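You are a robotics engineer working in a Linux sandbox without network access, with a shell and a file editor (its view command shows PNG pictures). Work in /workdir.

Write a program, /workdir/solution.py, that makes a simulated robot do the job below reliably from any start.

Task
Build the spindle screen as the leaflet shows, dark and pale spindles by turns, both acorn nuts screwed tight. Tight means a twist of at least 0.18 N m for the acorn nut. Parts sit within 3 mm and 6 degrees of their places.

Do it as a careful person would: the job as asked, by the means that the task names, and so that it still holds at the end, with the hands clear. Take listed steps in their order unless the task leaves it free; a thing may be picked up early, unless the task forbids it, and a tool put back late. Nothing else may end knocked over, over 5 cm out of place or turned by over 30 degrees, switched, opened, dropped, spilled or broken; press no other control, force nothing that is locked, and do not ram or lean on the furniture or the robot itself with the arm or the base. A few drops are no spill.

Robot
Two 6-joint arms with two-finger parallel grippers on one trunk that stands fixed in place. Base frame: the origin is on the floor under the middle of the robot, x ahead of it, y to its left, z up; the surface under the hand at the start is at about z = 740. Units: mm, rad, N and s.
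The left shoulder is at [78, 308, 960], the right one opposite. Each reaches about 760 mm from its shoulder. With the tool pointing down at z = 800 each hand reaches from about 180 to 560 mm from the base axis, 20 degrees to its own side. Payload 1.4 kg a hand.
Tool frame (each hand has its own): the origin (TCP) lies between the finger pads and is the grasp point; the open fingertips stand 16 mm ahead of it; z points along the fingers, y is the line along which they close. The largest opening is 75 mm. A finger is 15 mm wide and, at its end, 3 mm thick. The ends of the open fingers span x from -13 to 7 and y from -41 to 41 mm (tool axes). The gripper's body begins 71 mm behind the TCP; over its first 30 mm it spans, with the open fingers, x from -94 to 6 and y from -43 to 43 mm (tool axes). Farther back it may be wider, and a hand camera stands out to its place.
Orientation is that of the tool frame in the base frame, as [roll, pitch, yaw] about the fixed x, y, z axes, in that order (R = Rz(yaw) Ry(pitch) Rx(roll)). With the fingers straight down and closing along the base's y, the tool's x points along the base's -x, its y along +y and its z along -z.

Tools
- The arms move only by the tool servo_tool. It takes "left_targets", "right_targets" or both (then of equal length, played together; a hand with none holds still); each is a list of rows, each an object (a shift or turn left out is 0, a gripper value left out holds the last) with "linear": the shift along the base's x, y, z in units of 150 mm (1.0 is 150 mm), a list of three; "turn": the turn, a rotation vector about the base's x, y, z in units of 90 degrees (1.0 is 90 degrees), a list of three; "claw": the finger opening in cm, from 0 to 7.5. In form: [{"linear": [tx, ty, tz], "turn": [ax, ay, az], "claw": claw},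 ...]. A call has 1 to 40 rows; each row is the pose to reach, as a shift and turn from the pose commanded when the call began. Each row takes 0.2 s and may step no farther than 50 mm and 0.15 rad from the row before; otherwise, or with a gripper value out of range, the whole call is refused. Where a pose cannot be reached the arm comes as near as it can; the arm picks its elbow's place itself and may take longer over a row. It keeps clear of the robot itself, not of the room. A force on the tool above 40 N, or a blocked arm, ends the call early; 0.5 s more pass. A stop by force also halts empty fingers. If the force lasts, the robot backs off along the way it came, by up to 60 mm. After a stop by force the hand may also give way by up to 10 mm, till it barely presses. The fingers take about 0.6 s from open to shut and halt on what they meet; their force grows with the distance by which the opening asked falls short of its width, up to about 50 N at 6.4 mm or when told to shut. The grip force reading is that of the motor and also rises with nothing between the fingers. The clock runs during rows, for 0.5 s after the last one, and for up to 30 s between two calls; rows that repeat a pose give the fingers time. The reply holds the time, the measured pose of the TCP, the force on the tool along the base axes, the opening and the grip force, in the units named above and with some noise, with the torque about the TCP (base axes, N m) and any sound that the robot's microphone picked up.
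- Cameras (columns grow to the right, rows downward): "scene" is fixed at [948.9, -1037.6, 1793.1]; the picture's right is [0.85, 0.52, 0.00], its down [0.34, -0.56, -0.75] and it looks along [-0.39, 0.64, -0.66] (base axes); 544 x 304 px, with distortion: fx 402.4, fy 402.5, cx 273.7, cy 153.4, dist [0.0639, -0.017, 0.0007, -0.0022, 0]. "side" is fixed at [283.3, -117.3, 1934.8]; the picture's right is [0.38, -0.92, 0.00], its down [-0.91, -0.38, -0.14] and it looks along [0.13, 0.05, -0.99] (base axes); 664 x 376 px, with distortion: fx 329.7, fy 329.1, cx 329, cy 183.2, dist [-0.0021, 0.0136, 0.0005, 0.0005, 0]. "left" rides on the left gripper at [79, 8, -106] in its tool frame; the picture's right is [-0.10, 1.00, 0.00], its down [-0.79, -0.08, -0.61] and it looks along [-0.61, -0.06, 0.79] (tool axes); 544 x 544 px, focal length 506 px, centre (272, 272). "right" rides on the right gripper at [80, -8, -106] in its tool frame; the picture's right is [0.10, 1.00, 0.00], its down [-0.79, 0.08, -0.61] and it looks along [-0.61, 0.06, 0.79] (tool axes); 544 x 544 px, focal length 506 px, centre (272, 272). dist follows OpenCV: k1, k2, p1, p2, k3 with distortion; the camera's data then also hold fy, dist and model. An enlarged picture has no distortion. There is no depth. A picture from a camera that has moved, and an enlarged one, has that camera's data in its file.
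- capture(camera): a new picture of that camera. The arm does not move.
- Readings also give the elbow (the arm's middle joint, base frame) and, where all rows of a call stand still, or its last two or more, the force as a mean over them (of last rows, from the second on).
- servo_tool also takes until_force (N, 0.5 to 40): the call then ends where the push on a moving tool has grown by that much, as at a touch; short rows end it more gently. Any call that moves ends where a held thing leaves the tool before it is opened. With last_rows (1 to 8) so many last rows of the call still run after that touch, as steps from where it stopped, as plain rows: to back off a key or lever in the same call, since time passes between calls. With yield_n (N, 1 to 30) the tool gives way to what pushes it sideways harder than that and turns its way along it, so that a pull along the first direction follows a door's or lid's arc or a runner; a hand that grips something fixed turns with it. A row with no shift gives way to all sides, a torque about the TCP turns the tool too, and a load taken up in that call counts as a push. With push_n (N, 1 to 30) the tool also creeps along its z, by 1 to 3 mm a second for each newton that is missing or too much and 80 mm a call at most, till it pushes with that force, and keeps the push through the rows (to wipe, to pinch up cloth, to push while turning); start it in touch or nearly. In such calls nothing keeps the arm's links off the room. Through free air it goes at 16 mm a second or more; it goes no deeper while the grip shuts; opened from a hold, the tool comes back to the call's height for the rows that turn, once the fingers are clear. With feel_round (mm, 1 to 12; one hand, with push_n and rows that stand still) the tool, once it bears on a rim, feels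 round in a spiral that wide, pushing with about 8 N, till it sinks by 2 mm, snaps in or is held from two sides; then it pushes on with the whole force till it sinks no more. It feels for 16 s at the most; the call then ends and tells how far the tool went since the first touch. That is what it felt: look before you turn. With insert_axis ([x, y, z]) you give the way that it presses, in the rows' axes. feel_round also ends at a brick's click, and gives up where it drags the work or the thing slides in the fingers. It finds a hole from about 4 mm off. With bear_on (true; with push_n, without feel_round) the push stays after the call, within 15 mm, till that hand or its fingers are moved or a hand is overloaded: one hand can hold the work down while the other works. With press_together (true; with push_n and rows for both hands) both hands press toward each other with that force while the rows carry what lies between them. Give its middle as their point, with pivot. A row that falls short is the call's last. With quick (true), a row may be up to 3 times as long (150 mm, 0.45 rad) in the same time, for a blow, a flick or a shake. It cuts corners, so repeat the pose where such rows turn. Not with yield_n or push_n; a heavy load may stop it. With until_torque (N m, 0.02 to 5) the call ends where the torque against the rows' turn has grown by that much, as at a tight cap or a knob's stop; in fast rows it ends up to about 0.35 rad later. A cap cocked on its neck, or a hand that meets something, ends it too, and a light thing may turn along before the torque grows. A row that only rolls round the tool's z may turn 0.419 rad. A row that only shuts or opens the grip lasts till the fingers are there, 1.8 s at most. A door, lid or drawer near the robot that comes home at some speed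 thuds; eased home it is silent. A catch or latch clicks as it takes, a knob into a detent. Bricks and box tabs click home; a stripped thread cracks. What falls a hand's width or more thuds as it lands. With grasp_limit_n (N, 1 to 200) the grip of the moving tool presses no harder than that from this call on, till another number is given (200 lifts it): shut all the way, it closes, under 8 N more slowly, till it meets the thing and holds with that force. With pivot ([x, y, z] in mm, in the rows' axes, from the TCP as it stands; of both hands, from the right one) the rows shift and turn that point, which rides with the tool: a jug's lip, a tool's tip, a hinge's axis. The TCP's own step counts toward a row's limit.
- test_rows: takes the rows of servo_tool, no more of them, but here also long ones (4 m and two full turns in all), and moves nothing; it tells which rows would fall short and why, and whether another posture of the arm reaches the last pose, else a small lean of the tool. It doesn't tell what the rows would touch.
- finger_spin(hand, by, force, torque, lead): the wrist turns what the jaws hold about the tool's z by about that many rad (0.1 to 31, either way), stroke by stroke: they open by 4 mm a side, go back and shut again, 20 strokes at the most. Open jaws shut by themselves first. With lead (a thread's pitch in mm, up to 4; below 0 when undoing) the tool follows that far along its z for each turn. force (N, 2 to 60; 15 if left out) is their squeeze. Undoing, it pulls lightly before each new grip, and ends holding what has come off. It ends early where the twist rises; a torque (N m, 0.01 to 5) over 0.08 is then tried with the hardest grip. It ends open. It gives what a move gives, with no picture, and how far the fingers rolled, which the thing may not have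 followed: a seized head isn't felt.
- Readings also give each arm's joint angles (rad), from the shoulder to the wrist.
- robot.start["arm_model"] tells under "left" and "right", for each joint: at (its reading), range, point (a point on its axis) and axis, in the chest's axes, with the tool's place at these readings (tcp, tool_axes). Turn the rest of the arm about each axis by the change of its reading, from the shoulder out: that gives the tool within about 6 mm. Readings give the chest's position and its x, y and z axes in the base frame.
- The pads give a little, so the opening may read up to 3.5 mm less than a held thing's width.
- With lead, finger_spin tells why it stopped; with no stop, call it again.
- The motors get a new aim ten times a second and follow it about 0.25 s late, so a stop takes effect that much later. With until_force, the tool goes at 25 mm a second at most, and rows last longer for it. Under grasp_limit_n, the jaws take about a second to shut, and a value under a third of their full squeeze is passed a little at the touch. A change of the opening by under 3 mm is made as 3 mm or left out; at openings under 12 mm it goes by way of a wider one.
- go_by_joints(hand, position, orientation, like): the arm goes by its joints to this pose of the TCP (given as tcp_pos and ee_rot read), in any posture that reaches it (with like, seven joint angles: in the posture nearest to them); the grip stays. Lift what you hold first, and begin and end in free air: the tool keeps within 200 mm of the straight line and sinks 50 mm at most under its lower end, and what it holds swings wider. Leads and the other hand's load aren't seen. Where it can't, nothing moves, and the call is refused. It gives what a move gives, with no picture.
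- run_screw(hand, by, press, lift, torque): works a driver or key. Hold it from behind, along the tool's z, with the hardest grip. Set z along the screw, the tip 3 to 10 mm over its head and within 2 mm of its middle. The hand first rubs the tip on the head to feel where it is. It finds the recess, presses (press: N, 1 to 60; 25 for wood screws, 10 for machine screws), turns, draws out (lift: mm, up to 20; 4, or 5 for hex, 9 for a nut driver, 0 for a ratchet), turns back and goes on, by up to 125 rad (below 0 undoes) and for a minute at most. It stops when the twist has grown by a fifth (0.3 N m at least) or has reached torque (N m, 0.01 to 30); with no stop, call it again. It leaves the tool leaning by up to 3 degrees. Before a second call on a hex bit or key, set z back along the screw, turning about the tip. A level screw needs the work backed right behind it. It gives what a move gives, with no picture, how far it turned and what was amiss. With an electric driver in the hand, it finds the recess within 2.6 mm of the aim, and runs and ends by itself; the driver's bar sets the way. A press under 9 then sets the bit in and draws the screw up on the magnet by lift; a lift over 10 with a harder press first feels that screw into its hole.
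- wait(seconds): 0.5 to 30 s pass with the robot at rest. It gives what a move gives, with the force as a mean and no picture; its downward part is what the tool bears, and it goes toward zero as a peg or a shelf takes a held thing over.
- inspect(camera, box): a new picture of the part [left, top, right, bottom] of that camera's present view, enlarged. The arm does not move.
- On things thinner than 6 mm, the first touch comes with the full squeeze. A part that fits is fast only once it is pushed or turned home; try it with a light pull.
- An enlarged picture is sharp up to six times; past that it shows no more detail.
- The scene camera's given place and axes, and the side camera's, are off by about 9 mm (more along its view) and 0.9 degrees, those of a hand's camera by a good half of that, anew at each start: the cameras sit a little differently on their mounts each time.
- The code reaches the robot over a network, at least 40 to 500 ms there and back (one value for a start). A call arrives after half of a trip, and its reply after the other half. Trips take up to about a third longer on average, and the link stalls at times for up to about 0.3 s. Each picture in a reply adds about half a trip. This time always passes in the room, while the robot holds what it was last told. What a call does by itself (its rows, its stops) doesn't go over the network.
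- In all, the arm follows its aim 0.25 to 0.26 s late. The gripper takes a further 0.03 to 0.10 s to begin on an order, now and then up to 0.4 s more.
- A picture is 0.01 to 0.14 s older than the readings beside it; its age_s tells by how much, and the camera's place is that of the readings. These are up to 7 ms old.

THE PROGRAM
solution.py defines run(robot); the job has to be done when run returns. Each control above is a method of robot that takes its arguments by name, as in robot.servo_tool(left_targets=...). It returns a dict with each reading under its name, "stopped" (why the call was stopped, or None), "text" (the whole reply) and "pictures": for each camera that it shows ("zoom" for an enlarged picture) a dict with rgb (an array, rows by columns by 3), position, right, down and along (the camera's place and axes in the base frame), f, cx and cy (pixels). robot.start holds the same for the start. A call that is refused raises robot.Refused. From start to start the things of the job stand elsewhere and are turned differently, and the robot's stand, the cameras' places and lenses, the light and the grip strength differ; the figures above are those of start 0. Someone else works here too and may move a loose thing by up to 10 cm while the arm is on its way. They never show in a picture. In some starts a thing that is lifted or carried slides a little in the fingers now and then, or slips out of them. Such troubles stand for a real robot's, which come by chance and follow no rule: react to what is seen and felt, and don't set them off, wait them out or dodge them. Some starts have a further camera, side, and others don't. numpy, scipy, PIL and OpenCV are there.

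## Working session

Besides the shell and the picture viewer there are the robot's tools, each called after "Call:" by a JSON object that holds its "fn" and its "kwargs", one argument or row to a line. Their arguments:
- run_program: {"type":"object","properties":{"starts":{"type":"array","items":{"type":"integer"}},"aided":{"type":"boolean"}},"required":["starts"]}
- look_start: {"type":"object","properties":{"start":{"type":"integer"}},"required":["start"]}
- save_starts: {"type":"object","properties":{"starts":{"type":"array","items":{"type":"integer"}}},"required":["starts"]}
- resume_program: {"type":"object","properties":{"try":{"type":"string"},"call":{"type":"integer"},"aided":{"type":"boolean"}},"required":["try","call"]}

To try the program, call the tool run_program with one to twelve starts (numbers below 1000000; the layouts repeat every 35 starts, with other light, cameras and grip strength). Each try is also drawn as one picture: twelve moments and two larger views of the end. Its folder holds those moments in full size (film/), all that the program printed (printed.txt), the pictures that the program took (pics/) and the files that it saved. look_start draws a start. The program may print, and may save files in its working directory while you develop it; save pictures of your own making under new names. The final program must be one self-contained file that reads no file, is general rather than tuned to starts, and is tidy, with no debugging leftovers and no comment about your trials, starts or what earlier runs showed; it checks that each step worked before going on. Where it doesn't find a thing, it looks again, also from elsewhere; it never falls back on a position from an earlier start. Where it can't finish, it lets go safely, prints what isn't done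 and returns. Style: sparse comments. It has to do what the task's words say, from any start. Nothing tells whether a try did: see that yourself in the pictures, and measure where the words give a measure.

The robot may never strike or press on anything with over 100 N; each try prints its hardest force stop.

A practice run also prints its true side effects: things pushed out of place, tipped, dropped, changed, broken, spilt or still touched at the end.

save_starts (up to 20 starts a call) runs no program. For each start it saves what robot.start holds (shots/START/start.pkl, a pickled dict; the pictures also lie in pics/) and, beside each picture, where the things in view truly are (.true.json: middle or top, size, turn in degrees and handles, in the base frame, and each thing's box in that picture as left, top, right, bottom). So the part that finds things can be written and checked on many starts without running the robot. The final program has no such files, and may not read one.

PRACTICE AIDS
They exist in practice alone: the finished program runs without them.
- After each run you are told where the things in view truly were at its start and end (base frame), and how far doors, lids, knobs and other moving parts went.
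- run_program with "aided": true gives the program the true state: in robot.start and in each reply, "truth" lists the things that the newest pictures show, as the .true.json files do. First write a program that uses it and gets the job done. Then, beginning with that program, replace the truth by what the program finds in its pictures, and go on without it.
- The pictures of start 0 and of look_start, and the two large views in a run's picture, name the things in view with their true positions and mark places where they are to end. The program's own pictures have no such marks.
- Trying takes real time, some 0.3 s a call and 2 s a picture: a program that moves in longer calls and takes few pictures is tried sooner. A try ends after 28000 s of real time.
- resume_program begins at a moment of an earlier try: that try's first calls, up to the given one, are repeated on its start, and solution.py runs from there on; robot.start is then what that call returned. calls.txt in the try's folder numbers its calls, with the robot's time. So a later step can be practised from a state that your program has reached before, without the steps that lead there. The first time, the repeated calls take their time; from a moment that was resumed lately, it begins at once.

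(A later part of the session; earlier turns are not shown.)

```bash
''','''        k &= ~ROBOT[0].hides(apply(poses, arm.mount[None, :3, 3])[:, 0], point)
        gap = self.room(arm, poses[k], self.obstacles(arm, alone=alone), 75, arm.held)[0] if k.any() else [0]
''').replace('''        if not k.any():
            return None
        k &=''','''        k &=''').replace("if gap.max() >= 22 else None","if max(gap) >= 22 else None")
a=s.index("    def look_at(")
s=s[:a]+'''    def look_at(self, arm, point, distance=260.0, turn=0.0, slope=50.0):
        T = None if arm.held else self.viewpoint(arm, point, distance, turn, slope, alone=not self.other(arm).held)
        if T is None:
            return {}
        if self.room(arm, [T], self.obstacles(arm), 75)[0][0] < 20:
            self.park(self.other(arm))
        self.travel(arm, T, opening=75)
        return self.look(arm)
'''
open(p,'w').write(s)

p='dev/src/1_base.py'; s=open(p).read()
s=s.replace('''def line(A, B, step=20.0):
    change, count = difference(A, B), int(way(A, B) / step) + 1
    return [shifted(A, change * (k + 1) / count) for k in range(count)]
''','''def between(A, B, count):
    change = difference(A, B)
    return [shifted(A, change * (k + 1) / count) for k in range(count)]


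def line(A, B, step=20.0):
    return between(A, B, int(way(A, B) / step) + 1)
''')
open(p,'w').write(s)
E
cat > dev/src/6_job.py <<'E'
# ---------------------------------------------------------------- taking and placing

class Grips:
    """The ways to hold one kind of part: tool poses in its frame, with a cost for each."""

    def __init__(self, width, turns, ways, tilts=(0,)):
        self.width, self.opening = width, width + 16
        self.turns = np.array([flat(0, 0, 2 * np.pi * k / turns, 0) for k in range(turns)])
        ways = [(tool_pose(at, 0, lean * DEG), tilt, cost) for at, lean, cost in ways for tilt in tilts]
        self.costs = np.array([cost + abs(tilt) / 6 for _, tilt, cost in ways])
        # A part that is approached askew turns square to the pads as they shut.
        self.square = np.array([T for T, _, _ in ways])
        self.poses = np.array([shifted(T, np.array([0, 0, abs(tilt) / 5, tilt * DEG, 0, 0])) for T, tilt, _ in ways])


RAIL_WAYS = [((x, 0, 21), lean, abs(x) / 20 + abs(lean - 10) / 25) for x in range(-63, 64, 21) for lean in range(-20, 51, 10)]
SPINDLE_GRIPS = Grips(15, 24, [((0, 0, z), lean, abs(lean - 25) / 30 + (z - 44) / 15)
                               for z in (44, 58) for lean in range(-30, 61, 10)])
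ROD_GRIPS = Grips(10, 24, [((0, 0, z), lean, abs(lean - 40) / 15 + (z - 130) / 40)
                           for z in (130, 145, 160, 175) for lean in range(10, 61, 10)])
GRIPS = {"dark spindle": SPINDLE_GRIPS, "pale spindle": SPINDLE_GRIPS,
         "nut": Grips(27, 24, [((0, 0, 21), lean, abs(lean - 10) / 20) for lean in range(-40, 51, 10)]),
         "pierced rail": Grips(26, 2, RAIL_WAYS, (-20, -10, 0, 10, 20)),
         "inlaid rail": Grips(34, 2, RAIL_WAYS, (-20, -10, 0, 10, 20))}


def is_rail(body):
    return "rail" in body.name


class Handling(Motion):
    """Takes parts up, and sets them down or into their seats."""

    failures = 0

    def worth(self, arm, poses, opening, ignore=(), rises=(0, 25), sight=None):
        """How freely the hand can work at these poses; not at all below zero."""
        shape, poses = poses.shape[:-2], poses.reshape(-1, 4, 4)
        worth = np.min([arm.reach(raised(poses, rise))[0] for rise in rises], 0) / 3
        cloud = self.obstacles(arm, ignore, alone=True)
        for rise in rises:
            k = worth > 0
            if k.any():
                worth[k] = np.minimum(worth[k], 2 * self.room(arm, raised(poses[k], rise), cloud, opening, floor=-3)[0] - 3)
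        worth = np.minimum(worth, 10) * (1 - 0.07 * np.abs(arm.posture(poses)[:, 5]))
        if sight is not None:
            eyes = apply(raised(poses, 30), arm.mount[None, :3, 3])[:, 0]
            worth *= np.where(ROBOT[0].hides(eyes, sight - (12, 0, 0)), 0.05, 1)
        return (worth * self.random.uniform(1 - 0.3 * min(self.failures, 2), 1, len(worth))).reshape(shape)

    def plan(self, bodies, site, rises=(0, 25)):
        """The arm, part and tool pose that best bring one of these parts to the site, if any can."""
        grips, best, choice = GRIPS[bodies[0].name], -99, None
        for arm in self.arms:
            there = self.worth(arm, site @ grips.turns @ grips.square[:, None], grips.opening, bodies[:1] * (len(bodies) == 1), rises).max(1)
            useful = np.flatnonzero(there > 0)
            for body in bodies if len(useful) and not arm.held else ():
                sources = body.world() @ grips.turns @ grips.poses[useful, None]
                here = self.worth(arm, sources, grips.opening, [body], sight=body.at(0, 0, 15))
                least = np.minimum(here, there[useful, None])
                merit = np.where(least > 0, least + 0.1 * (here + there[useful, None]) - grips.costs[useful, None], -99)
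                if merit.max() > best:
                    best, choice = merit.max(), (arm, body, sources.reshape(-1, 4, 4)[merit.argmax()])
        note("plan", bodies[0], best, choice and (choice[0].name, (inv(choice[1].world()) @ choice[2])[:3, 2:].T.ravel().round(2).tolist()))
        return choice

    def target(self, arm, site, rises=(0, 25)):
        """The best tool pose that has the held part at the site."""
        grips = GRIPS[arm.held.name]
        poses = site @ grips.turns @ inv(arm.held.T)
        worth = self.worth(arm, poses, grips.opening, rises=rises)
        return poses[worth.argmax()] if worth.max() > -3 else None

    def door(self, arm, T, ignore, opening):
        """A pose from which the hand can slide straight to T."""
        doors = [backed(raised(T, 15), 35), raised(T, 45), backed(T, 45), T @ pose((35, 0, -25)), raised(T, 25), backed(T, 25)]
        cloud, merits = self.obstacles(arm, ignore, alone=True), []
        for k, door in enumerate(doors):
            gap, reach = self.room(arm, line(T, door, 8), cloud, opening, floor=-3)
            merits.append(min(gap.min(), reach.min() / 2, 8) + 0.1 * min(gap[-1], 14) - 0.3 * k)
        return doors[np.argmax(merits)]

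    def make_way(self, arm, stance):
        if self.room(arm, [stance, raised(stance, 60)], self.other(arm).cloud() + (0, 0, 0, 50), floor=-99)[0].min() < 20:
            self.park(self.other(arm))

    def close_in(self, arm, body, stance, opening, ignore):
        """Brings the fingers to a pose on a part, looking twice on the way."""
        known_at, door = body.world(), self.door(arm, stance, ignore, opening)
        self.travel(arm, door, opening=opening)
        for share in (0.6, 1):
            there = self.look(arm)
            change = body.world() @ inv(known_at)
            goal = change @ stance if is_rail(body) else pose(apply(change, stance[:3, 3]), stance[:3, :3])
            note("seen", there.get(body), body.doubt(arm, (0, 0, 20)), difference(stance, goal))
            if way(stance, goal) > 15:
                raise Trouble(f"the {body.name} has been moved")
            if not there.get(body, self.failures) and self.failures < 3:
                raise Trouble(f"the {body.name} is not where it was", body)
            if not self.follow({arm: [shifted(goal, (1 - share) * difference(stance, door))]}, step=10):
                raise Trouble(f"the hand was stopped at the {body.name}", body)
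        off = self.settle(arm, goal)
        note("settled", off, difference(arm.world(), goal))
        if off > 5:
            raise Trouble(f"the hand does not get to the {body.name}", body)

    def take(self, arm, body, stance):
        grips, root = GRIPS[body.name], body.root()
        self.make_way(arm, stance)
        self.close_in(arm, body, stance, grips.opening, [body])
        self.claw([arm], 0, grasp_limit_n=200)
        note("opening", arm.opening, arm.force)
        if abs(arm.opening - grips.width) > 4.5:
            self.claw([arm], grips.opening)
            raise Trouble(f"the fingers missed the {body.name}", body)
        arm.held = body
        body.attach(arm)
        self.centre_in_fingers(body)
        if root is not body:
            self.jostle(root)
        self.look(arm)
        start = arm.world()
        for rise in (6, 13, 24):
            self.steer({arm: raised(start, rise)}, body.T[:3, 3], drop=True)
        note("lifted", difference(start, arm.world()), arm.force, arm.opening)

    @staticmethod
    def jostle(body):
        body.root().loosen(spread(0.7, 0, 0, 0.25))

    def centre_in_fingers(self, body):
        """Shut fingers bring a part midway between their pads and square to them."""
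        T = body.T
        if is_rail(body):
            R = rot(np.cross(T[:3, 1] * np.sign(T[1, 1]), (0, 1, 0)))
        else:
            R = rot(np.cross(T[:3, 2], T[:3, 2] * (1, 0, 1)))
        body.T = pose((R @ T[:3, 3]) * (1, 0, 1), R @ T[:3, :3])
        body.loosen(spread(0.4, 0.5, 0.7, 0.3) * (1 + 10 * norm(rotvec(R))))

    def aim(self, arm, site, tool):
        """The tool pose, near the given one, that has the held part at the site."""
        T = tool @ arm.held.T
        if is_rail(arm.held):
            R = site[:3, :3] @ rot(np.pi * UP * (site[:3, 0] @ T[:3, 0] < 0))
        else:
            axis = np.cross(T[:3, 2], site[:3, 2])
            R = rot(unit(axis) * np.arctan2(norm(axis), T[:3, 2] @ site[:3, 2])) @ T[:3, :3]
        return pose(site[:3, 3], R) @ inv(arm.held.T)

    def miss(self, arm, goal):
        """How far the held part's foot or ends are beside and above where the goal has them."""
        points = apply(arm.held.T, [(x, 0, 0) for x in ((-ROD_X, ROD_X) if is_rail(arm.held) else (0,))])
        off = apply(arm.world(), points) - apply(goal, points)
        return norm(off[:, :2], axis=1).max(), off[:, 2].mean()

    def descend(self, arm, goal, height, level=False):
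        turn = 0.6 if level else 0.5 * is_rail(arm.held) * (np.abs(arm.held.world()[:3, 1]) + UP)
        self.steer({arm: raised(goal, height)}, arm.held.T[:3, 3], turn, drop=True)
        note("   down", height, *self.miss(arm, goal), arm.force)

    def let_go(self, arm, holder, place, sd):
        body, arm.held = arm.held, None
        body.put(holder, place, sd)
        self.claw([arm], GRIPS[body.name].opening)
        self.follow({arm: [self.door(arm, arm.world(), [body], arm.opening)]}, step=10)

    def set_down(self, arm, site, stance):
        body = arm.held
        self.make_way(arm, stance)
        self.travel(arm, raised(stance, 26))
        self.look(arm)
        goal = self.aim(arm, site, stance)
        for height in (18, 9):
            self.descend(arm, goal, height, level=True)
        idle = arm.force[2]
        for _ in range(8):
            if self.miss(arm, goal)[1] > -2 and arm.force[2] - idle < 5:
                self.nudge(arm, -3.5 * UP)
        note("set down", *self.miss(arm, goal), arm.force)
        self.let_go(arm, None, flat(*body.at()[:2], yaw_of(body.world())), spread(2, 0.05, 0.03, 0.7))
        if not self.look(arm).get(body):
            raise Trouble(f"the {body.name} is not where it was put", body)

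    def watch(self, arm, holder, turns):
        """Looks at the held part and at what it goes into; the other hand looks, too, where the part hides that."""
        body, helper = arm.held, self.other(arm)
        before = body.T
        looks = [self.look(arm)]
        for turn in turns if "spindle" not in body.name else ():
            ends = [body.at(x, 0, -15) for x in ((-ROD_X, ROD_X) if is_rail(body) else (0,))]
            looks.append(self.look_at(helper, max(ends, key=lambda p: p[1] * helper.side), 200, turn * helper.side, 25))
        note("in hand", difference(before, body.T), "doubt", body.doubt(holder, (ROD_X * is_rail(body), 0, 0)))
        if turns and not any(there.get(kin) for there in looks for kin in self.family(holder.root())):
            raise Trouble(f"the {holder.name} is not where it was", holder.root())
        if not any(there.get(body) for there in looks):
            raise Trouble(f"the {body.name} has moved in the fingers", body)

    def insert(self, arm, holder, seat, stance, mouth):
        """Lowers the held part into its seat, which it enters at the height of the mouth. Gives the height left."""
        body = arm.held

        def goal():
            return self.aim(arm, holder.world() @ seat, stance)

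        aside, height = self.miss(arm, goal())
        if is_rail(body) and aside < 4 and height < mouth:
            return self.press_home(arm, goal(), height, arm.force[2])
        self.make_way(arm, stance)
        self.travel(arm, raised(goal(), mouth + 19))
        for attempt in range(5):
            self.watch(arm, holder, (-60, 10) if attempt == 0 else (-50 + 20 * attempt,))
            if way(arm.world(), raised(goal(), mouth + 19)) > 40:
                raise Trouble(f"the {holder.name} has been moved")
            for _ in range(2):
                if norm(difference(arm.world(), goal())[3:]) > 1.2 * DEG or self.miss(arm, goal())[0] > 4:
                    self.descend(arm, goal(), mouth + 19, level=True)
            self.descend(arm, goal(), mouth + 13)
            self.descend(arm, goal(), mouth + 8)
            self.watch(arm, holder, ())
            self.descend(arm, goal(), mouth + 3)
            aside, height = self.miss(arm, goal())
            if aside < (1.6 if is_rail(body) else 1.3):
                idle, inside = arm.force[2], mouth - min(4.5, mouth / 2)
                for _ in range(12):
                    if height > inside and arm.force[2] - idle < 4.5:
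                        self.nudge(arm, np.r_[0, 0, -4 if height > mouth + 1 else -2.5])
                        height = self.miss(arm, goal())[1]
                        note("   push", *self.miss(arm, goal()), arm.force)
                if height <= inside:
                    return self.press_home(arm, goal(), height, idle)
                note("MISSED")
                self.jostle(holder)
            self.descend(arm, goal(), mouth + 19)
        raise Trouble(f"the {body.name} does not go in")

    def press_home(self, arm, goal, height, idle):
        """Pushes an entered part down; where it catches on a ledge, shakes it from side to side."""
        shakes = 0
        for _ in range(45):
            caught = arm.force[2] - idle > 7
            if height < -1 or caught and (height < 2 or shakes == 4):
                break
            if caught:
                shakes += 1
                ways = [rot(k * 45 * DEG * UP) @ (sign * (2.5 + 0.7 * shakes), 0, 1) for k in (0, 2, 1, 3) for sign in (1, -1)]
                self.send({arm: [pose(shift) @ arm.command for shift in ways for _ in range(2)] + [arm.command] * 2})
                note("   SHAKE", *self.miss(arm, goal), arm.force)
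            elif height > 34:
                self.descend(arm, goal, max(height - 12, 28))
            else:
                self.nudge(arm, -4 * UP)
                note("   home", *self.miss(arm, goal), arm.force)
            height = self.miss(arm, goal)[1]
        self.nudge(arm, 3 * UP)
        return height


# ---------------------------------------------------------------- making room

class Arranging(Handling):
    """Brings the plinth to where both hands can work on it, and the loose parts out of its way."""

    @staticmethod
    def footprint(body, poses):
        return Grid.cover(apply(T, body.points) for T in poses)

    def free_table(self, bodies, keep_out=False):
        """For each cell, how far it is from these bodies and from the table's edge."""
        taken = Grid.cover(apply(body.world(), body.points) for body in bodies if body.present())
        return np.minimum(Grid.distance(taken | keep_out), Grid.distance(~self.table_top()) + 8)

    @staticmethod
    def gap_at(free, body, poses):
        x, y = body.points[:, :2].max(0)
        rim = [(a, b, 0) for a in np.linspace(-x, x, int(x / 8) + 2) for b in np.linspace(-y, y, int(y / 12) + 2)]
        return Grid.read(free, apply(np.array(poses), rim)).min(1)

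    def stow(self, body, keep_out=False):
        """Puts a rail or a nut down where it is out of the way and easy to take up."""
        free = self.free_table([other for other in self.loose if other is not body and other.parent is None], keep_out)
        here, holder = body.world(), next((arm for arm in self.arms if arm.held is body), None)
        yaws = yaw_of(here) + wrap(np.arange(60, 121, 6) * DEG - yaw_of(here), np.pi) if is_rail(body) else [0]
        sites = np.array([flat(x, y, yaw) for x in range(240, 490, 8) for y in range(-460, 461, 20) for yaw in yaws])
        gap, (x, y) = self.gap_at(free, body, sites), sites[:, :2, 3].T
        cost = (np.hypot(x - here[0, 3], y - here[1, 3]) / 150 + np.maximum(36 - gap, 0) / 6 + np.maximum(270 - x, 0) / 30
                + (np.abs(y) / 200 + 3 * np.abs(sites[:, 0, 0]) if is_rail(body) else 0) + 99 * (gap < 18))
        for _ in range(12):
            k = cost.argmin()
            if cost[k] > 90:
                break
            cost += 3 * (np.hypot(x - x[k], y - y[k]) < 60)
            if not holder and (choice := self.plan([body], sites[k])):
                self.take(*choice)
                holder = choice[0]
            if holder and (stance := self.target(holder, sites[k])) is not None:
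                note("STOW", body, sites[k][:2, 3], np.degrees(yaw_of(sites[k])), gap[k])
                return self.set_down(holder, sites[k], stance)
        raise Trouble(f"there is no place for the {body.name}")

    def draw_out(self, rail):
        """Drags a rail from under the robot's platform with a fingertip."""
        out = rail.world()[:3, 1] * np.sign(rail.world()[0, 1])
        spot, pull = rail.at(0, 0, RAIL_HEIGHT) - 6 * out, (245 - rail.at()[0]) * out
        poses = np.array([pose(spot + 5 * UP, rot(np.cross(UP, out) * tilt * DEG)) @ tool_pose((0, 0, 0), yaw_of(rail.world()) + turn, lean * DEG)
                          @ pose((0, 0, -16)) for tilt in (15, 25, 35, 45) for turn in (0, np.pi) for lean in (-15, 0, 15)])
        worth = np.array([self.worth(arm, poses, 0, [rail]) for arm in self.arms]) - np.repeat([0, 0.5, 1, 1.5], 6)
        side, k = np.unravel_index(worth.argmax(), worth.shape)
        arm = self.arms[side]
        note("DRAW", arm.name, k, worth.max())
        self.make_way(arm, poses[k])
        self.close_in(arm, rail, poses[k], 0, [])
        idle = arm.force[2]
        for _ in range(6):
            if arm.force[2] - idle < 5:
                self.nudge(arm, -2.5 * UP)
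                note("   press", arm.force)
        self.follow({arm: line(arm.world(), pose(pull - 4 * UP) @ arm.world(), 6)}, free=False)
        note("   drawn", arm.force)
        self.follow({arm: [raised(arm.world(), 40)]}, 50)
        if not self.confirm(rail):
            raise Trouble("the rail is not where it was drawn to", rail)
        note("   now", rail.at(), np.degrees(yaw_of(rail.T)))

    def strain(self, sites):
        """By how many mm these places of the plinth are too far for comfort."""
        sites, limits = np.array(sites), []
        for arm in self.arms:
            rods, holes = (norm(apply(sites, [(-x, 0, 0), (x, 0, 0)])[..., :2] - arm.foot[:2, 3], axis=2) for x in (ROD_X, HOLES[-1]))
            limits += [rods.min(1) - 440, holes.max(1) - 625]
        return np.max(limits + [sites[:, 0, 3] - 462, 200 * np.abs(sites[:, 0, 0]) - 70], 0)

    def rod_stance(self, arm, x, path):
        """A grip on a rod that serves all along the plinth's path."""
        grips = pose((x, 0, 0)) @ ROD_GRIPS.turns @ ROD_GRIPS.poses[:, None]
        worth = self.worth(arm, path[0] @ grips, 32)
        for T in (path[len(path) // 2], path[-1]):
            worth[worth > 0] = np.minimum(worth[worth > 0], self.worth(arm, T @ grips[worth > 0], 32, self.family(self.plinth)))
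            if worth.max() <= 0:
                return None
        return grips.reshape(-1, 4, 4)[np.where(worth > 0, worth - ROD_GRIPS.costs[:, None], -99).argmax()]

    def best_path(self, paths, costs, rods):
        """The cheapest of the plinth's paths that keeps off the racks and that the hands can follow."""
        fixed = self.free_table(self.racks.values())
        movable = [self.free_table([body]) for body in self.loose[1:] if body.parent is None and body not in self.racks.values()]
        least = min(10, self.gap_at(fixed, self.plinth, paths[0][:1])[0] - 3)
        for k, path in enumerate(paths):
            gap = self.gap_at(fixed, self.plinth, path)
            costs[k] += (max(40 - gap[-1], 0) * 2 + 999 * (gap.min() < least)
                         + sum(12 * (self.gap_at(free, self.plinth, path[-1:])[0] < 28) for free in movable))
        for _ in range(10):
            k = np.argmin(costs)
            if costs[k] < 900:
                holds = {arm: self.rod_stance(arm, x, paths[k]) for arm, x in rods(k).items()}
                if all(grip is not None for grip in holds.values()):
                    return paths[k], holds
                costs += 40 * np.array([way(path[-1], paths[k][-1]) < 50 for path in paths])
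        return None

    def plan_carry(self):
        here = self.plinth.world()
        yaws = yaw_of(here) + wrap(np.arange(75, 106, 5) * DEG - yaw_of(here), np.pi)
        sites = np.array([flat(x, y, yaw) for x in range(360, 461, 10) for y in range(-120, 121, 15) for yaw in yaws])
        sites = sites[self.strain(sites) < -3]
        costs = np.maximum(self.strain(sites), -25) + 40 * np.abs(sites[:, 0, 0]) + np.array([way(here, T) for T in sites]) / 8
        return self.best_path([[here] + between(here, T, 8) for T in sites], costs,
                              lambda k: {arm: ROD_X * arm.side * np.sign(sites[k][1, 0]) for arm in self.arms})

    def plan_drag(self):
        """With one rod out of reach, the plinth is pulled by the other, and trails."""
        here = self.plinth.world()
        x = -ROD_X * np.sign(here[0, 0])
        paths, costs, arms = [], [], []
        for arm, end in itertools.product(self.arms, itertools.product(range(290, 470, 20), range(0, 280, 20))):
            path, tail = [here], apply(here, (-1.1 * x, 0, 0))
            for rod in np.linspace(apply(here, (x, 0, 0)), (end[0], end[1] * arm.side, TABLE), 13)[1:]:
                ahead = unit(rod - tail)
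                tail = rod - 2.1 * ROD_X * ahead
                path.append(flat(*(rod - ROD_X * ahead)[:2], np.arctan2(ahead[1] * x, ahead[0] * x)))
            far = norm(apply(path[-1], (-x, 0, 0))[:2] - self.other(arm).foot[:2, 3])
            paths, costs, arms = paths + [path], costs + [max(far - 560, 0) + way(here, path[-1]) / 10], arms + [arm]
        return self.best_path(paths, np.array(costs), lambda k: {arms[k]: x})

    def bring_plinth(self, slack=8):
        for _ in range(6):
            if self.strain([self.plinth.world()])[0] < slack:
                return
            path, holds = self.plan_carry() or self.plan_drag() or (None, None)
            if path is None:
                break
            note("MOVE", path[0][:2, 3], np.degrees(yaw_of(path[0])), path[-1][:2, 3], np.degrees(yaw_of(path[-1])), len(holds))
            keep_out = self.footprint(self.plinth, path) | Grid.grown(self.footprint(self.plinth, path[-1:]), 10)
            for body in sorted([self.pierced, self.inlaid, *self.nuts], key=lambda body: (is_rail(body), body.at()[0])):
                if body.parent is None and self.gap_at(Grid.distance(keep_out), body, [body.world()])[0] < 14:
                    self.stow(body, keep_out)
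            if way(self.plinth.world(), path[0]) < 15:
                self.carry(path, holds)
        raise Trouble("the plinth can't be brought within reach")

    def carry(self, path, holds):
        """Lifts the plinth a little by one rod or both, and takes it along the path."""
        for arm in self.arms:
            if arm not in holds:
                self.park(arm)
        for arm, grip in holds.items():
            self.make_way(arm, self.plinth.world() @ grip)
        for arm, grip in holds.items():
            self.close_in(arm, self.plinth, self.plinth.world() @ grip, 32, [])
        self.claw(holds, 0, grasp_limit_n=200)
        note("rods", [arm.opening for arm in holds], [arm.force for arm in holds])
        grips = {arm: inv(self.plinth.world()) @ arm.world() for arm in holds}
        done = all(abs(arm.opening - 9) < 4 for arm in holds)
        stages = [line(self.plinth.world(), raised(self.plinth.world(), 14), 5), [raised(T, 14) for T in path[1:]],
                  line(raised(path[-1], 14), raised(path[-1], -1), 3)]
        for stage in stages:
            done = done and self.follow({arm: [T @ grip for T in stage] for arm, grip in grips.items()}, step=10, free=False)
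            note("   carry", done, [fmt6(difference(stage[-1] @ grip, arm.world())) for arm, grip in grips.items()], [arm.force for arm in holds], [arm.opening for arm in holds])
        rods = [apply(arm.world() @ inv(grip), (0, 0, 0)) for arm, grip in grips.items()]
        first = next(iter(grips))
        yaw = yaw_of(first.world() @ inv(grips[first]))
        self.plinth.put(None, flat(*np.mean(rods, 0)[:2], yaw), spread(4, 0.05, 0.03, 1.5) * (1 if len(holds) == 2 else 4))
        self.claw(holds, 32)
        self.follow({arm: [self.door(arm, arm.world(), [], 32)] for arm in holds}, step=10)
        if not self.confirm(self.plinth):
            raise Trouble("the plinth is not where it was put", self.plinth)
        note("   now", self.plinth.at(), np.degrees(yaw_of(self.plinth.T)))

    def confirm(self, body):
        """Whether a part is where it is thought to be, or near there, seen from up to three sides."""
        point = body.at(0, 0, 20)
        for arm, turn in itertools.islice(zip(itertools.cycle(self.nearest_first(point)), (0, 0, -50, 50)), 3 + any(arm.held for arm in self.arms)):
            if self.look_at(arm, body.at(0, 0, 20), 300, turn * arm.side, 55).get(body):
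                return True
        return False

    def nearest_first(self, point):
        return sorted(self.arms, key=lambda arm: -arm.side * point[1])


# ---------------------------------------------------------------- the job

class Builder(Arranging):
    def survey(self):
        if not all(self.is_parked(arm) for arm in self.arms):
            self.follow({arm: [tool_pose((*arm.world()[:2, 3], 1015), 0, 0.35), self.rest_pose(arm)] for arm in self.arms}, step=30)
        for name in sorted(self.cameras, reverse=True):
            self.explore(self.zoom(name, corners((130, -600, TABLE), (780, 600, TABLE))))
        for arm in self.arms:
            racks = [rack.at() for rack in self.racks.values() if rack.known and rack.at()[1] * arm.side > 0]
            self.travel(arm, self.viewpoint(arm, racks[0] if racks else np.array([480, 350 * arm.side, TABLE]), 300))
            view = self.snap(arm)
            self.calibrate_camera(arm, view)
            self.explore(view)
            self.look_at(arm, self.plinth.at(0, 0, 40) if self.plinth.known else np.array([520, 0, TABLE]), 330)
            self.look_at(arm, np.array([260, 0, TABLE]), 300, -50 * arm.side, 60)
            if self.plinth.known:
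                self.look_at(arm, self.plinth.at(0, 0, 40), 220, -50 * arm.side, 35)
            self.park(arm)
        self.find_missing()

    def find_missing(self):
        """Searches for the parts whose place is unknown: around where they were, then all over the table."""
        spots = [(x, y) for x in (290, 520) for y in (0, 280, -280, 500, -500)]
        for body in [body for body in self.bodies if not body.known]:
            note("MISSING", body, body.at())
            near = [body.at()[:2]] * 2 if body.at()[2] else []
            for k, spot in enumerate(near + spots + spots):
                point = np.r_[spot, TABLE]
                if not body.known and k == 0:
                    for name in self.cameras:
                        self.explore(self.zoom(name, point + corners((-300, -300, 0), (300, 300, 100))))
                if not body.known:
                    arm = self.nearest_first(point)[0]
                    arm = self.other(arm) if arm.held else arm
                    self.look_at(arm, point, 330, self.random.uniform(-50, 50), 65)
            if not body.known:
                raise Trouble(f"the {body.name} can't be found")
            note("FOUND", body, body.at(), self.confirm(body))

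    def fetch(self, bodies, site, rises):
        """Gets one of these parts into a hand that can bring it to the site. Gives the arm and its pose there."""
        for _ in range(4):
            arm = next((arm for arm in self.arms if arm.held), None)
            if arm is None and (choice := self.plan(bodies, site, rises)):
                self.take(*choice)
                arm = choice[0]
            if arm and arm.held in bodies and (stance := self.target(arm, site, rises)) is not None:
                return arm, stance
            if arm:
                self.put_back(arm)
            elif is_rail(bodies[0]) and bodies[0].at()[0] < 225:
                self.draw_out(bodies[0])
            elif "spindle" not in bodies[0].name:
                self.stow(bodies[0])
        raise Trouble(f"no hand can bring the {bodies[0].name} to its place")

    def put_back(self, arm):
        body = arm.held
        if "spindle" not in body.name:
            return self.stow(body)
        for rack, (x, y) in itertools.product(self.racks.values(), SLOTS):
            seat = pose((x, y, PIN))
            if rack.known and all(way(pose(other.T[:3, 3]), seat) > 9 for other in self.riders(rack)):
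                if (stance := self.target(arm, rack.world() @ seat, (0, 30))) is not None:
                    return self.stand(arm, rack, seat, stance)
        raise Trouble(f"there is no place for the {body.name}")

    def stand(self, arm, holder, seat, stance):
        spindle = arm.held
        height = self.insert(arm, holder, seat, stance, PIN)
        self.jostle(holder)
        self.let_go(arm, holder, seat, self.SEATED)
        there = self.look(arm)
        note("stands", height, there.get(spindle), spindle.T[:3, 3] - seat[:3, 3], np.degrees(tilt_of(spindle.T)))
        if not there.get(spindle) or not self.sits(spindle, seat):
            raise Trouble(f"the {spindle.name} does not stand in its hole", spindle)

    @staticmethod
    def sits(body, seat):
        ends = [(x, 0, 0) for x in ((-ROD_X, ROD_X) if is_rail(body) else (0,))]
        return np.abs(apply(body.T, ends) - apply(seat, ends))[:, 2].max() < 2.5 and tilt_of(body.T) < 5 * DEG

    def fill(self, holder, seat, shade):
        there = [spindle for spindle in self.riders(holder) if norm(spindle.T[:2, 3] - seat[:2, 3]) < 9]
        if there and self.sits(there[0], seat):
            return
        spare = [spindle for spindle in self.spindles if shade in spindle.name and spindle.root() is not self.plinth]
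        arm, stance = self.fetch(there or spare, holder.world() @ seat, (0, 30))
        self.stand(arm, holder, seat, stance)

    def fit_rail(self, rail, level):
        seat, mouth = pose(level * UP), ROD_TOP - level
        if rail.parent is self.plinth and self.sits(rail, seat):
            return
        arm, stance = self.fetch([rail], self.plinth.world() @ seat, (0, mouth / 2, mouth + 20))
        height = self.insert(arm, self.plinth, seat, stance, mouth)
        self.jostle(self.plinth)
        self.let_go(arm, self.plinth, raised(seat, max(height, 0) / 2), np.array([0.5, 0.5, 3, 0.5 * DEG, 1 * DEG, 0.15 * DEG]) * np.array([1, 1, 1 + max(height, 0) / 6, 1, 1 + max(height, 0) / 12, 1]))
        helper = self.other(arm)
        seen = [self.look_at(helper, rail.at(0, 0, 0), 330, 0, 25).get(rail), self.look_at(helper, rail.at(0, 0, 0) + (0, 130 * helper.side, 0), 220, 0, 25).get(rail)]
        note("lies", height, seen, difference(seat, rail.T))
        if not any(seen) or not self.sits(rail, seat):
            raise Trouble(f"the {rail.name} is not down on the spindles", rail)

    def fit_nut(self, x):
        seat = pose((x, 0, THREAD_START))
        nut = next((nut for nut in self.nuts if nut.parent is self.plinth and abs(nut.T[0, 3] - x) < 9), None)
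        if nut is None:
            spare = [nut for nut in self.nuts if nut.parent is not self.plinth]
            arm, stance = self.fetch(spare, self.plinth.world() @ seat, (0, 25))
            nut = arm.held
            note("on rod", self.insert(arm, self.plinth, seat, stance, ROD_TOP - THREAD_START))
            self.let_go(arm, self.plinth, seat, spread(0.3, 1, 1, 0))
        arm = self.nearest_first(nut.at())[0]
        self.screw(arm, nut)
        nut.loosen(spread(0.1, 3, 0.3, 0))
        seen = self.look_at(arm, nut.at(), 220, 0, 25).get(nut)
        note("nut", seen, nut.T[:3, 3])
        if not seen or nut.T[2, 3] > NUT_HOME + 2.5:
            raise Trouble("the nut is not down on the rail", nut)

    def screw(self, arm, nut):
        """Turns a nut clockwise, stroke by stroke, till it resists. The grip is one that slips before harm is done."""
        opening, turned = 45, 0.0

        def grip(heading, lean, lower=0.0):
            return tool_pose(nut.at() + (22 + 4 * lean - lower) * UP, heading, lean)

        headings, options = arm.bearing(nut.at()) + np.arange(115, -116, -5) * DEG, []
        for lean in np.arange(10, 41, 10) * DEG:
            home = nut.T[2, 3] - NUT_HOME
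            fine = self.worth(arm, np.array([grip(h, lean, home) for h in headings]), opening, [nut], (0, 12)) > 0.5
            runs = [(min(len(list(itertools.takewhile(bool, fine[k:]))), 34), -abs(k - 6), k) for k in range(len(fine))]
            count, _, k = max(runs)
            options.append((count - 8 * lean, lean, headings[k:k + count]))
        _, lean, arc = max(options, key=lambda option: option[0])
        note("SCREW", np.degrees(lean), len(arc))
        if len(arc) < 8:
            raise Trouble("there is no room to turn the nut")
        self.make_way(arm, grip(arc[0], lean))
        self.close_in(arm, nut, grip(arc[0], lean), opening, [nut])
        while turned < 2 * np.pi * 13:
            squeeze = 40 if turned < 2 * np.pi * 10 else 200
            stroke = np.linspace(arc[0], arc[-1], int((arc[0] - arc[-1]) / 0.125) + 2)[1:]
            lead = PITCH * (arc[0] - stroke) / (2 * np.pi) * (1 if turned else 4)
            done = self.follow({arm: [grip(h, lean, d) for h, d in zip(stroke, lead)]}, 0, 29, False, grasp_limit_n=squeeze, until_torque=0.25)
            note("   stroke", done, turned / 6.28, arm.opening, arm.twist, arm.force, difference(grip(stroke[-1], lean), arm.world()))
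            if abs(arm.opening - 26) > 4:
                self.claw([arm], opening)
                raise Trouble("the nut is not between the fingers", nut)
            heading = arc[0] - (arc[0] - yaw_of(arm.world()) - np.pi + 0.3) % (2 * np.pi) + 0.3
            turned += max(arc[0] - heading, 0.5)
            nut.T = pose((*nut.T[:2, 3], max(nut.T[2, 3] - PITCH * (arc[0] - heading) / (2 * np.pi), NUT_HOME)))
            if not done or arm.twist > 0.3:
                for _ in range(2):
                    self.send({arm: [shifted(arm.command, np.r_[0, 0, 0, -4 * DEG * UP])] * 4})
                    note("   proof", arm.twist, arm.force)
                    if arm.twist > 0.38:
                        self.claw([arm], opening, grasp_limit_n=200)
                        self.jostle(nut)
                        self.follow({arm: [self.door(arm, arm.world(), [nut], opening)]}, step=10)
                        return
            back = np.linspace(heading, arc[0], int(abs(arc[0] - heading) / 0.25) + 2)[1:]
            if not self.follow({arm: [grip(h, lean) for h in back]}, opening, 60, quick=True):
                raise Trouble("the hand was stopped at the nut", nut)
            note("   back", difference(grip(arc[0], lean), arm.world()))
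            if int(turned / np.pi) % 4 == 1:
                self.jostle(nut)
                note("   look", self.look(arm).get(nut), nut.T[:3, 3])
            self.settle(arm, grip(arc[0], lean), 2.0, 2)
        self.claw([arm], opening, grasp_limit_n=200)
        raise Trouble("the nut does not get tight", nut)

    def steps(self):
        yield "finding the parts", self.survey
        yield "bringing the plinth within reach", self.bring_plinth
        for row, holder, top, shades, rail, level in (("lower", self.plinth, PLINTH_TOP, ("dark", "pale"), self.pierced, LOWER_LEVEL),
                                                      ("upper", self.pierced, RAIL_HEIGHT, ("pale", "dark"), self.inlaid, UPPER_LEVEL)):
            for k in (0, 6, 2, 4, 1, 3, 5):
                yield f"spindle {k + 1} of the {row} row", partial(self.fill, holder, pose((HOLES[k], 0, top - PIN)), shades[k % 2])
            yield f"the {rail.name}", partial(self.fit_rail, rail, level)
        yield "the first nut", partial(self.fit_nut, -ROD_X)
        yield "the second nut", partial(self.fit_nut, ROD_X)
        yield "clearing the hands", self.stand_clear

    def stand_clear(self):
        for arm in self.arms:
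            self.park(arm)

    def recover(self, trouble):
        for arm in self.arms:
            if arm.held and (self.failures % 2 == 0 or getattr(trouble, "suspect", None) is arm.held):
                self.put_back(arm)
        for arm in self.arms:
            if not arm.held:
                self.park(arm)
        suspect = getattr(trouble, "suspect", None)
        for body in dict.fromkeys([suspect.root(), suspect]) if suspect else ():
            if body.present() and not isinstance(body.parent, Arm) and not self.confirm(body):
                self.forget(body)
        self.find_missing()

    def persist(self, step):
        """Does a step, sorting out what went wrong between tries."""
        trouble = None
        for self.failures in range(7):
            try:
                if trouble:
                    self.recover(trouble)
                return step()
            except (Trouble, self.robot.Refused) as error:
                note("TROUBLE", repr(error))
                trouble = error
        raise Trouble(str(trouble))


def run(robot):
    builder = Builder(robot)
    steps = list(builder.steps())
    for k, (name, step) in enumerate(steps):
        try:
            builder.persist(step)
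        except Trouble as trouble:
            print(f"Stopped at {name}: {trouble}. Not done: {', '.join(name for name, _ in steps[k:])}.")
            return
    print("The screen is built and both nuts are tight.")


def fmt6(v):
    return v[:3].round(1).tolist(), np.degrees(v[3:]).round(1).tolist()


def note(*values):
    pass
E
python - <<'E'
p='/workdir/dev/src/1_base.py'; s=open(p).read()
s=s.replace("import itertools\n","import itertools\nfrom functools import partial\n")
open(p,'w').write(s)
p='/workdir/dev/src/2_arm.py'; s=open(p).read()
s=s.replace('''        self.force = np.array(reply[self.name + "_wrist_force"])
''','''        self.force, self.twist = np.array(reply[self.name + "_wrist_force"]), reply[self.name + "_moment"][2]
''')
open(p,'w').write(s)
E
sh dev/build.sh; python -c "import sys; sys.path.insert(0,'dev'); import main"; cat /tmp/t3.py | head -40
```

```text
import sys; sys.path.insert(0,'/workdir/dev')
from util import *
out={}
for s in range(int(sys.argv[1]),35,2):
    st=pickle.load(open('/workdir/shots/%d/start.pkl'%s,'rb')); TP=truth(s); w=World(st); vs=[]
    for cam in('side','scene','side'):
        v=View(cam,undist(st['pictures'][cam]),w.cameras[cam]); th=w.explore(v); vs.append(v)
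    P=w.plinth.T; G=TP['plinth']@flat(0,0,0 if abs(wrap(yaw_of(P)-yaw_of(TP['plinth'])))<1.5 else np.pi,0)@inv(P)
    bare=np.zeros(Grid.SHAPE,bool)
    for v in vs: bare|=w.colours(v,0)['table']
    w.bare=bare; top=w.table_top(); X=apply(G,Grid.points(0)[top]); k=abs(X[:,1])<400
    print(s,'edge',round(np.percentile(X[k,0],0.2)),'y',X[:,1].min().round(),X[:,1].max().round(),[(b.name[:6],round(np.linalg.norm((G@b.T)[:2,3]-TP[b.name][:2,3])),int(np.degrees(wrap(yaw_of(G@b.T)-yaw_of(TP[b.name]),2*np.pi if 'rack' in b.name else np.pi)))) if b.name in TP else (G@b.T)[:2,3].round().astype(int).tolist() for b in w.loose[1:] if b.known],flush=True)
    out[s]=dict(edge=np.percentile(X[k,0],0.2),nuts=[(G@b.T)[:2,3] for b in w.nuts if b.known],bare=apply(G,Grid.points(0)[bare]))
pickle.dump(out,open('/tmp/lay%s.pkl'%sys.argv[1],'wb'))
```

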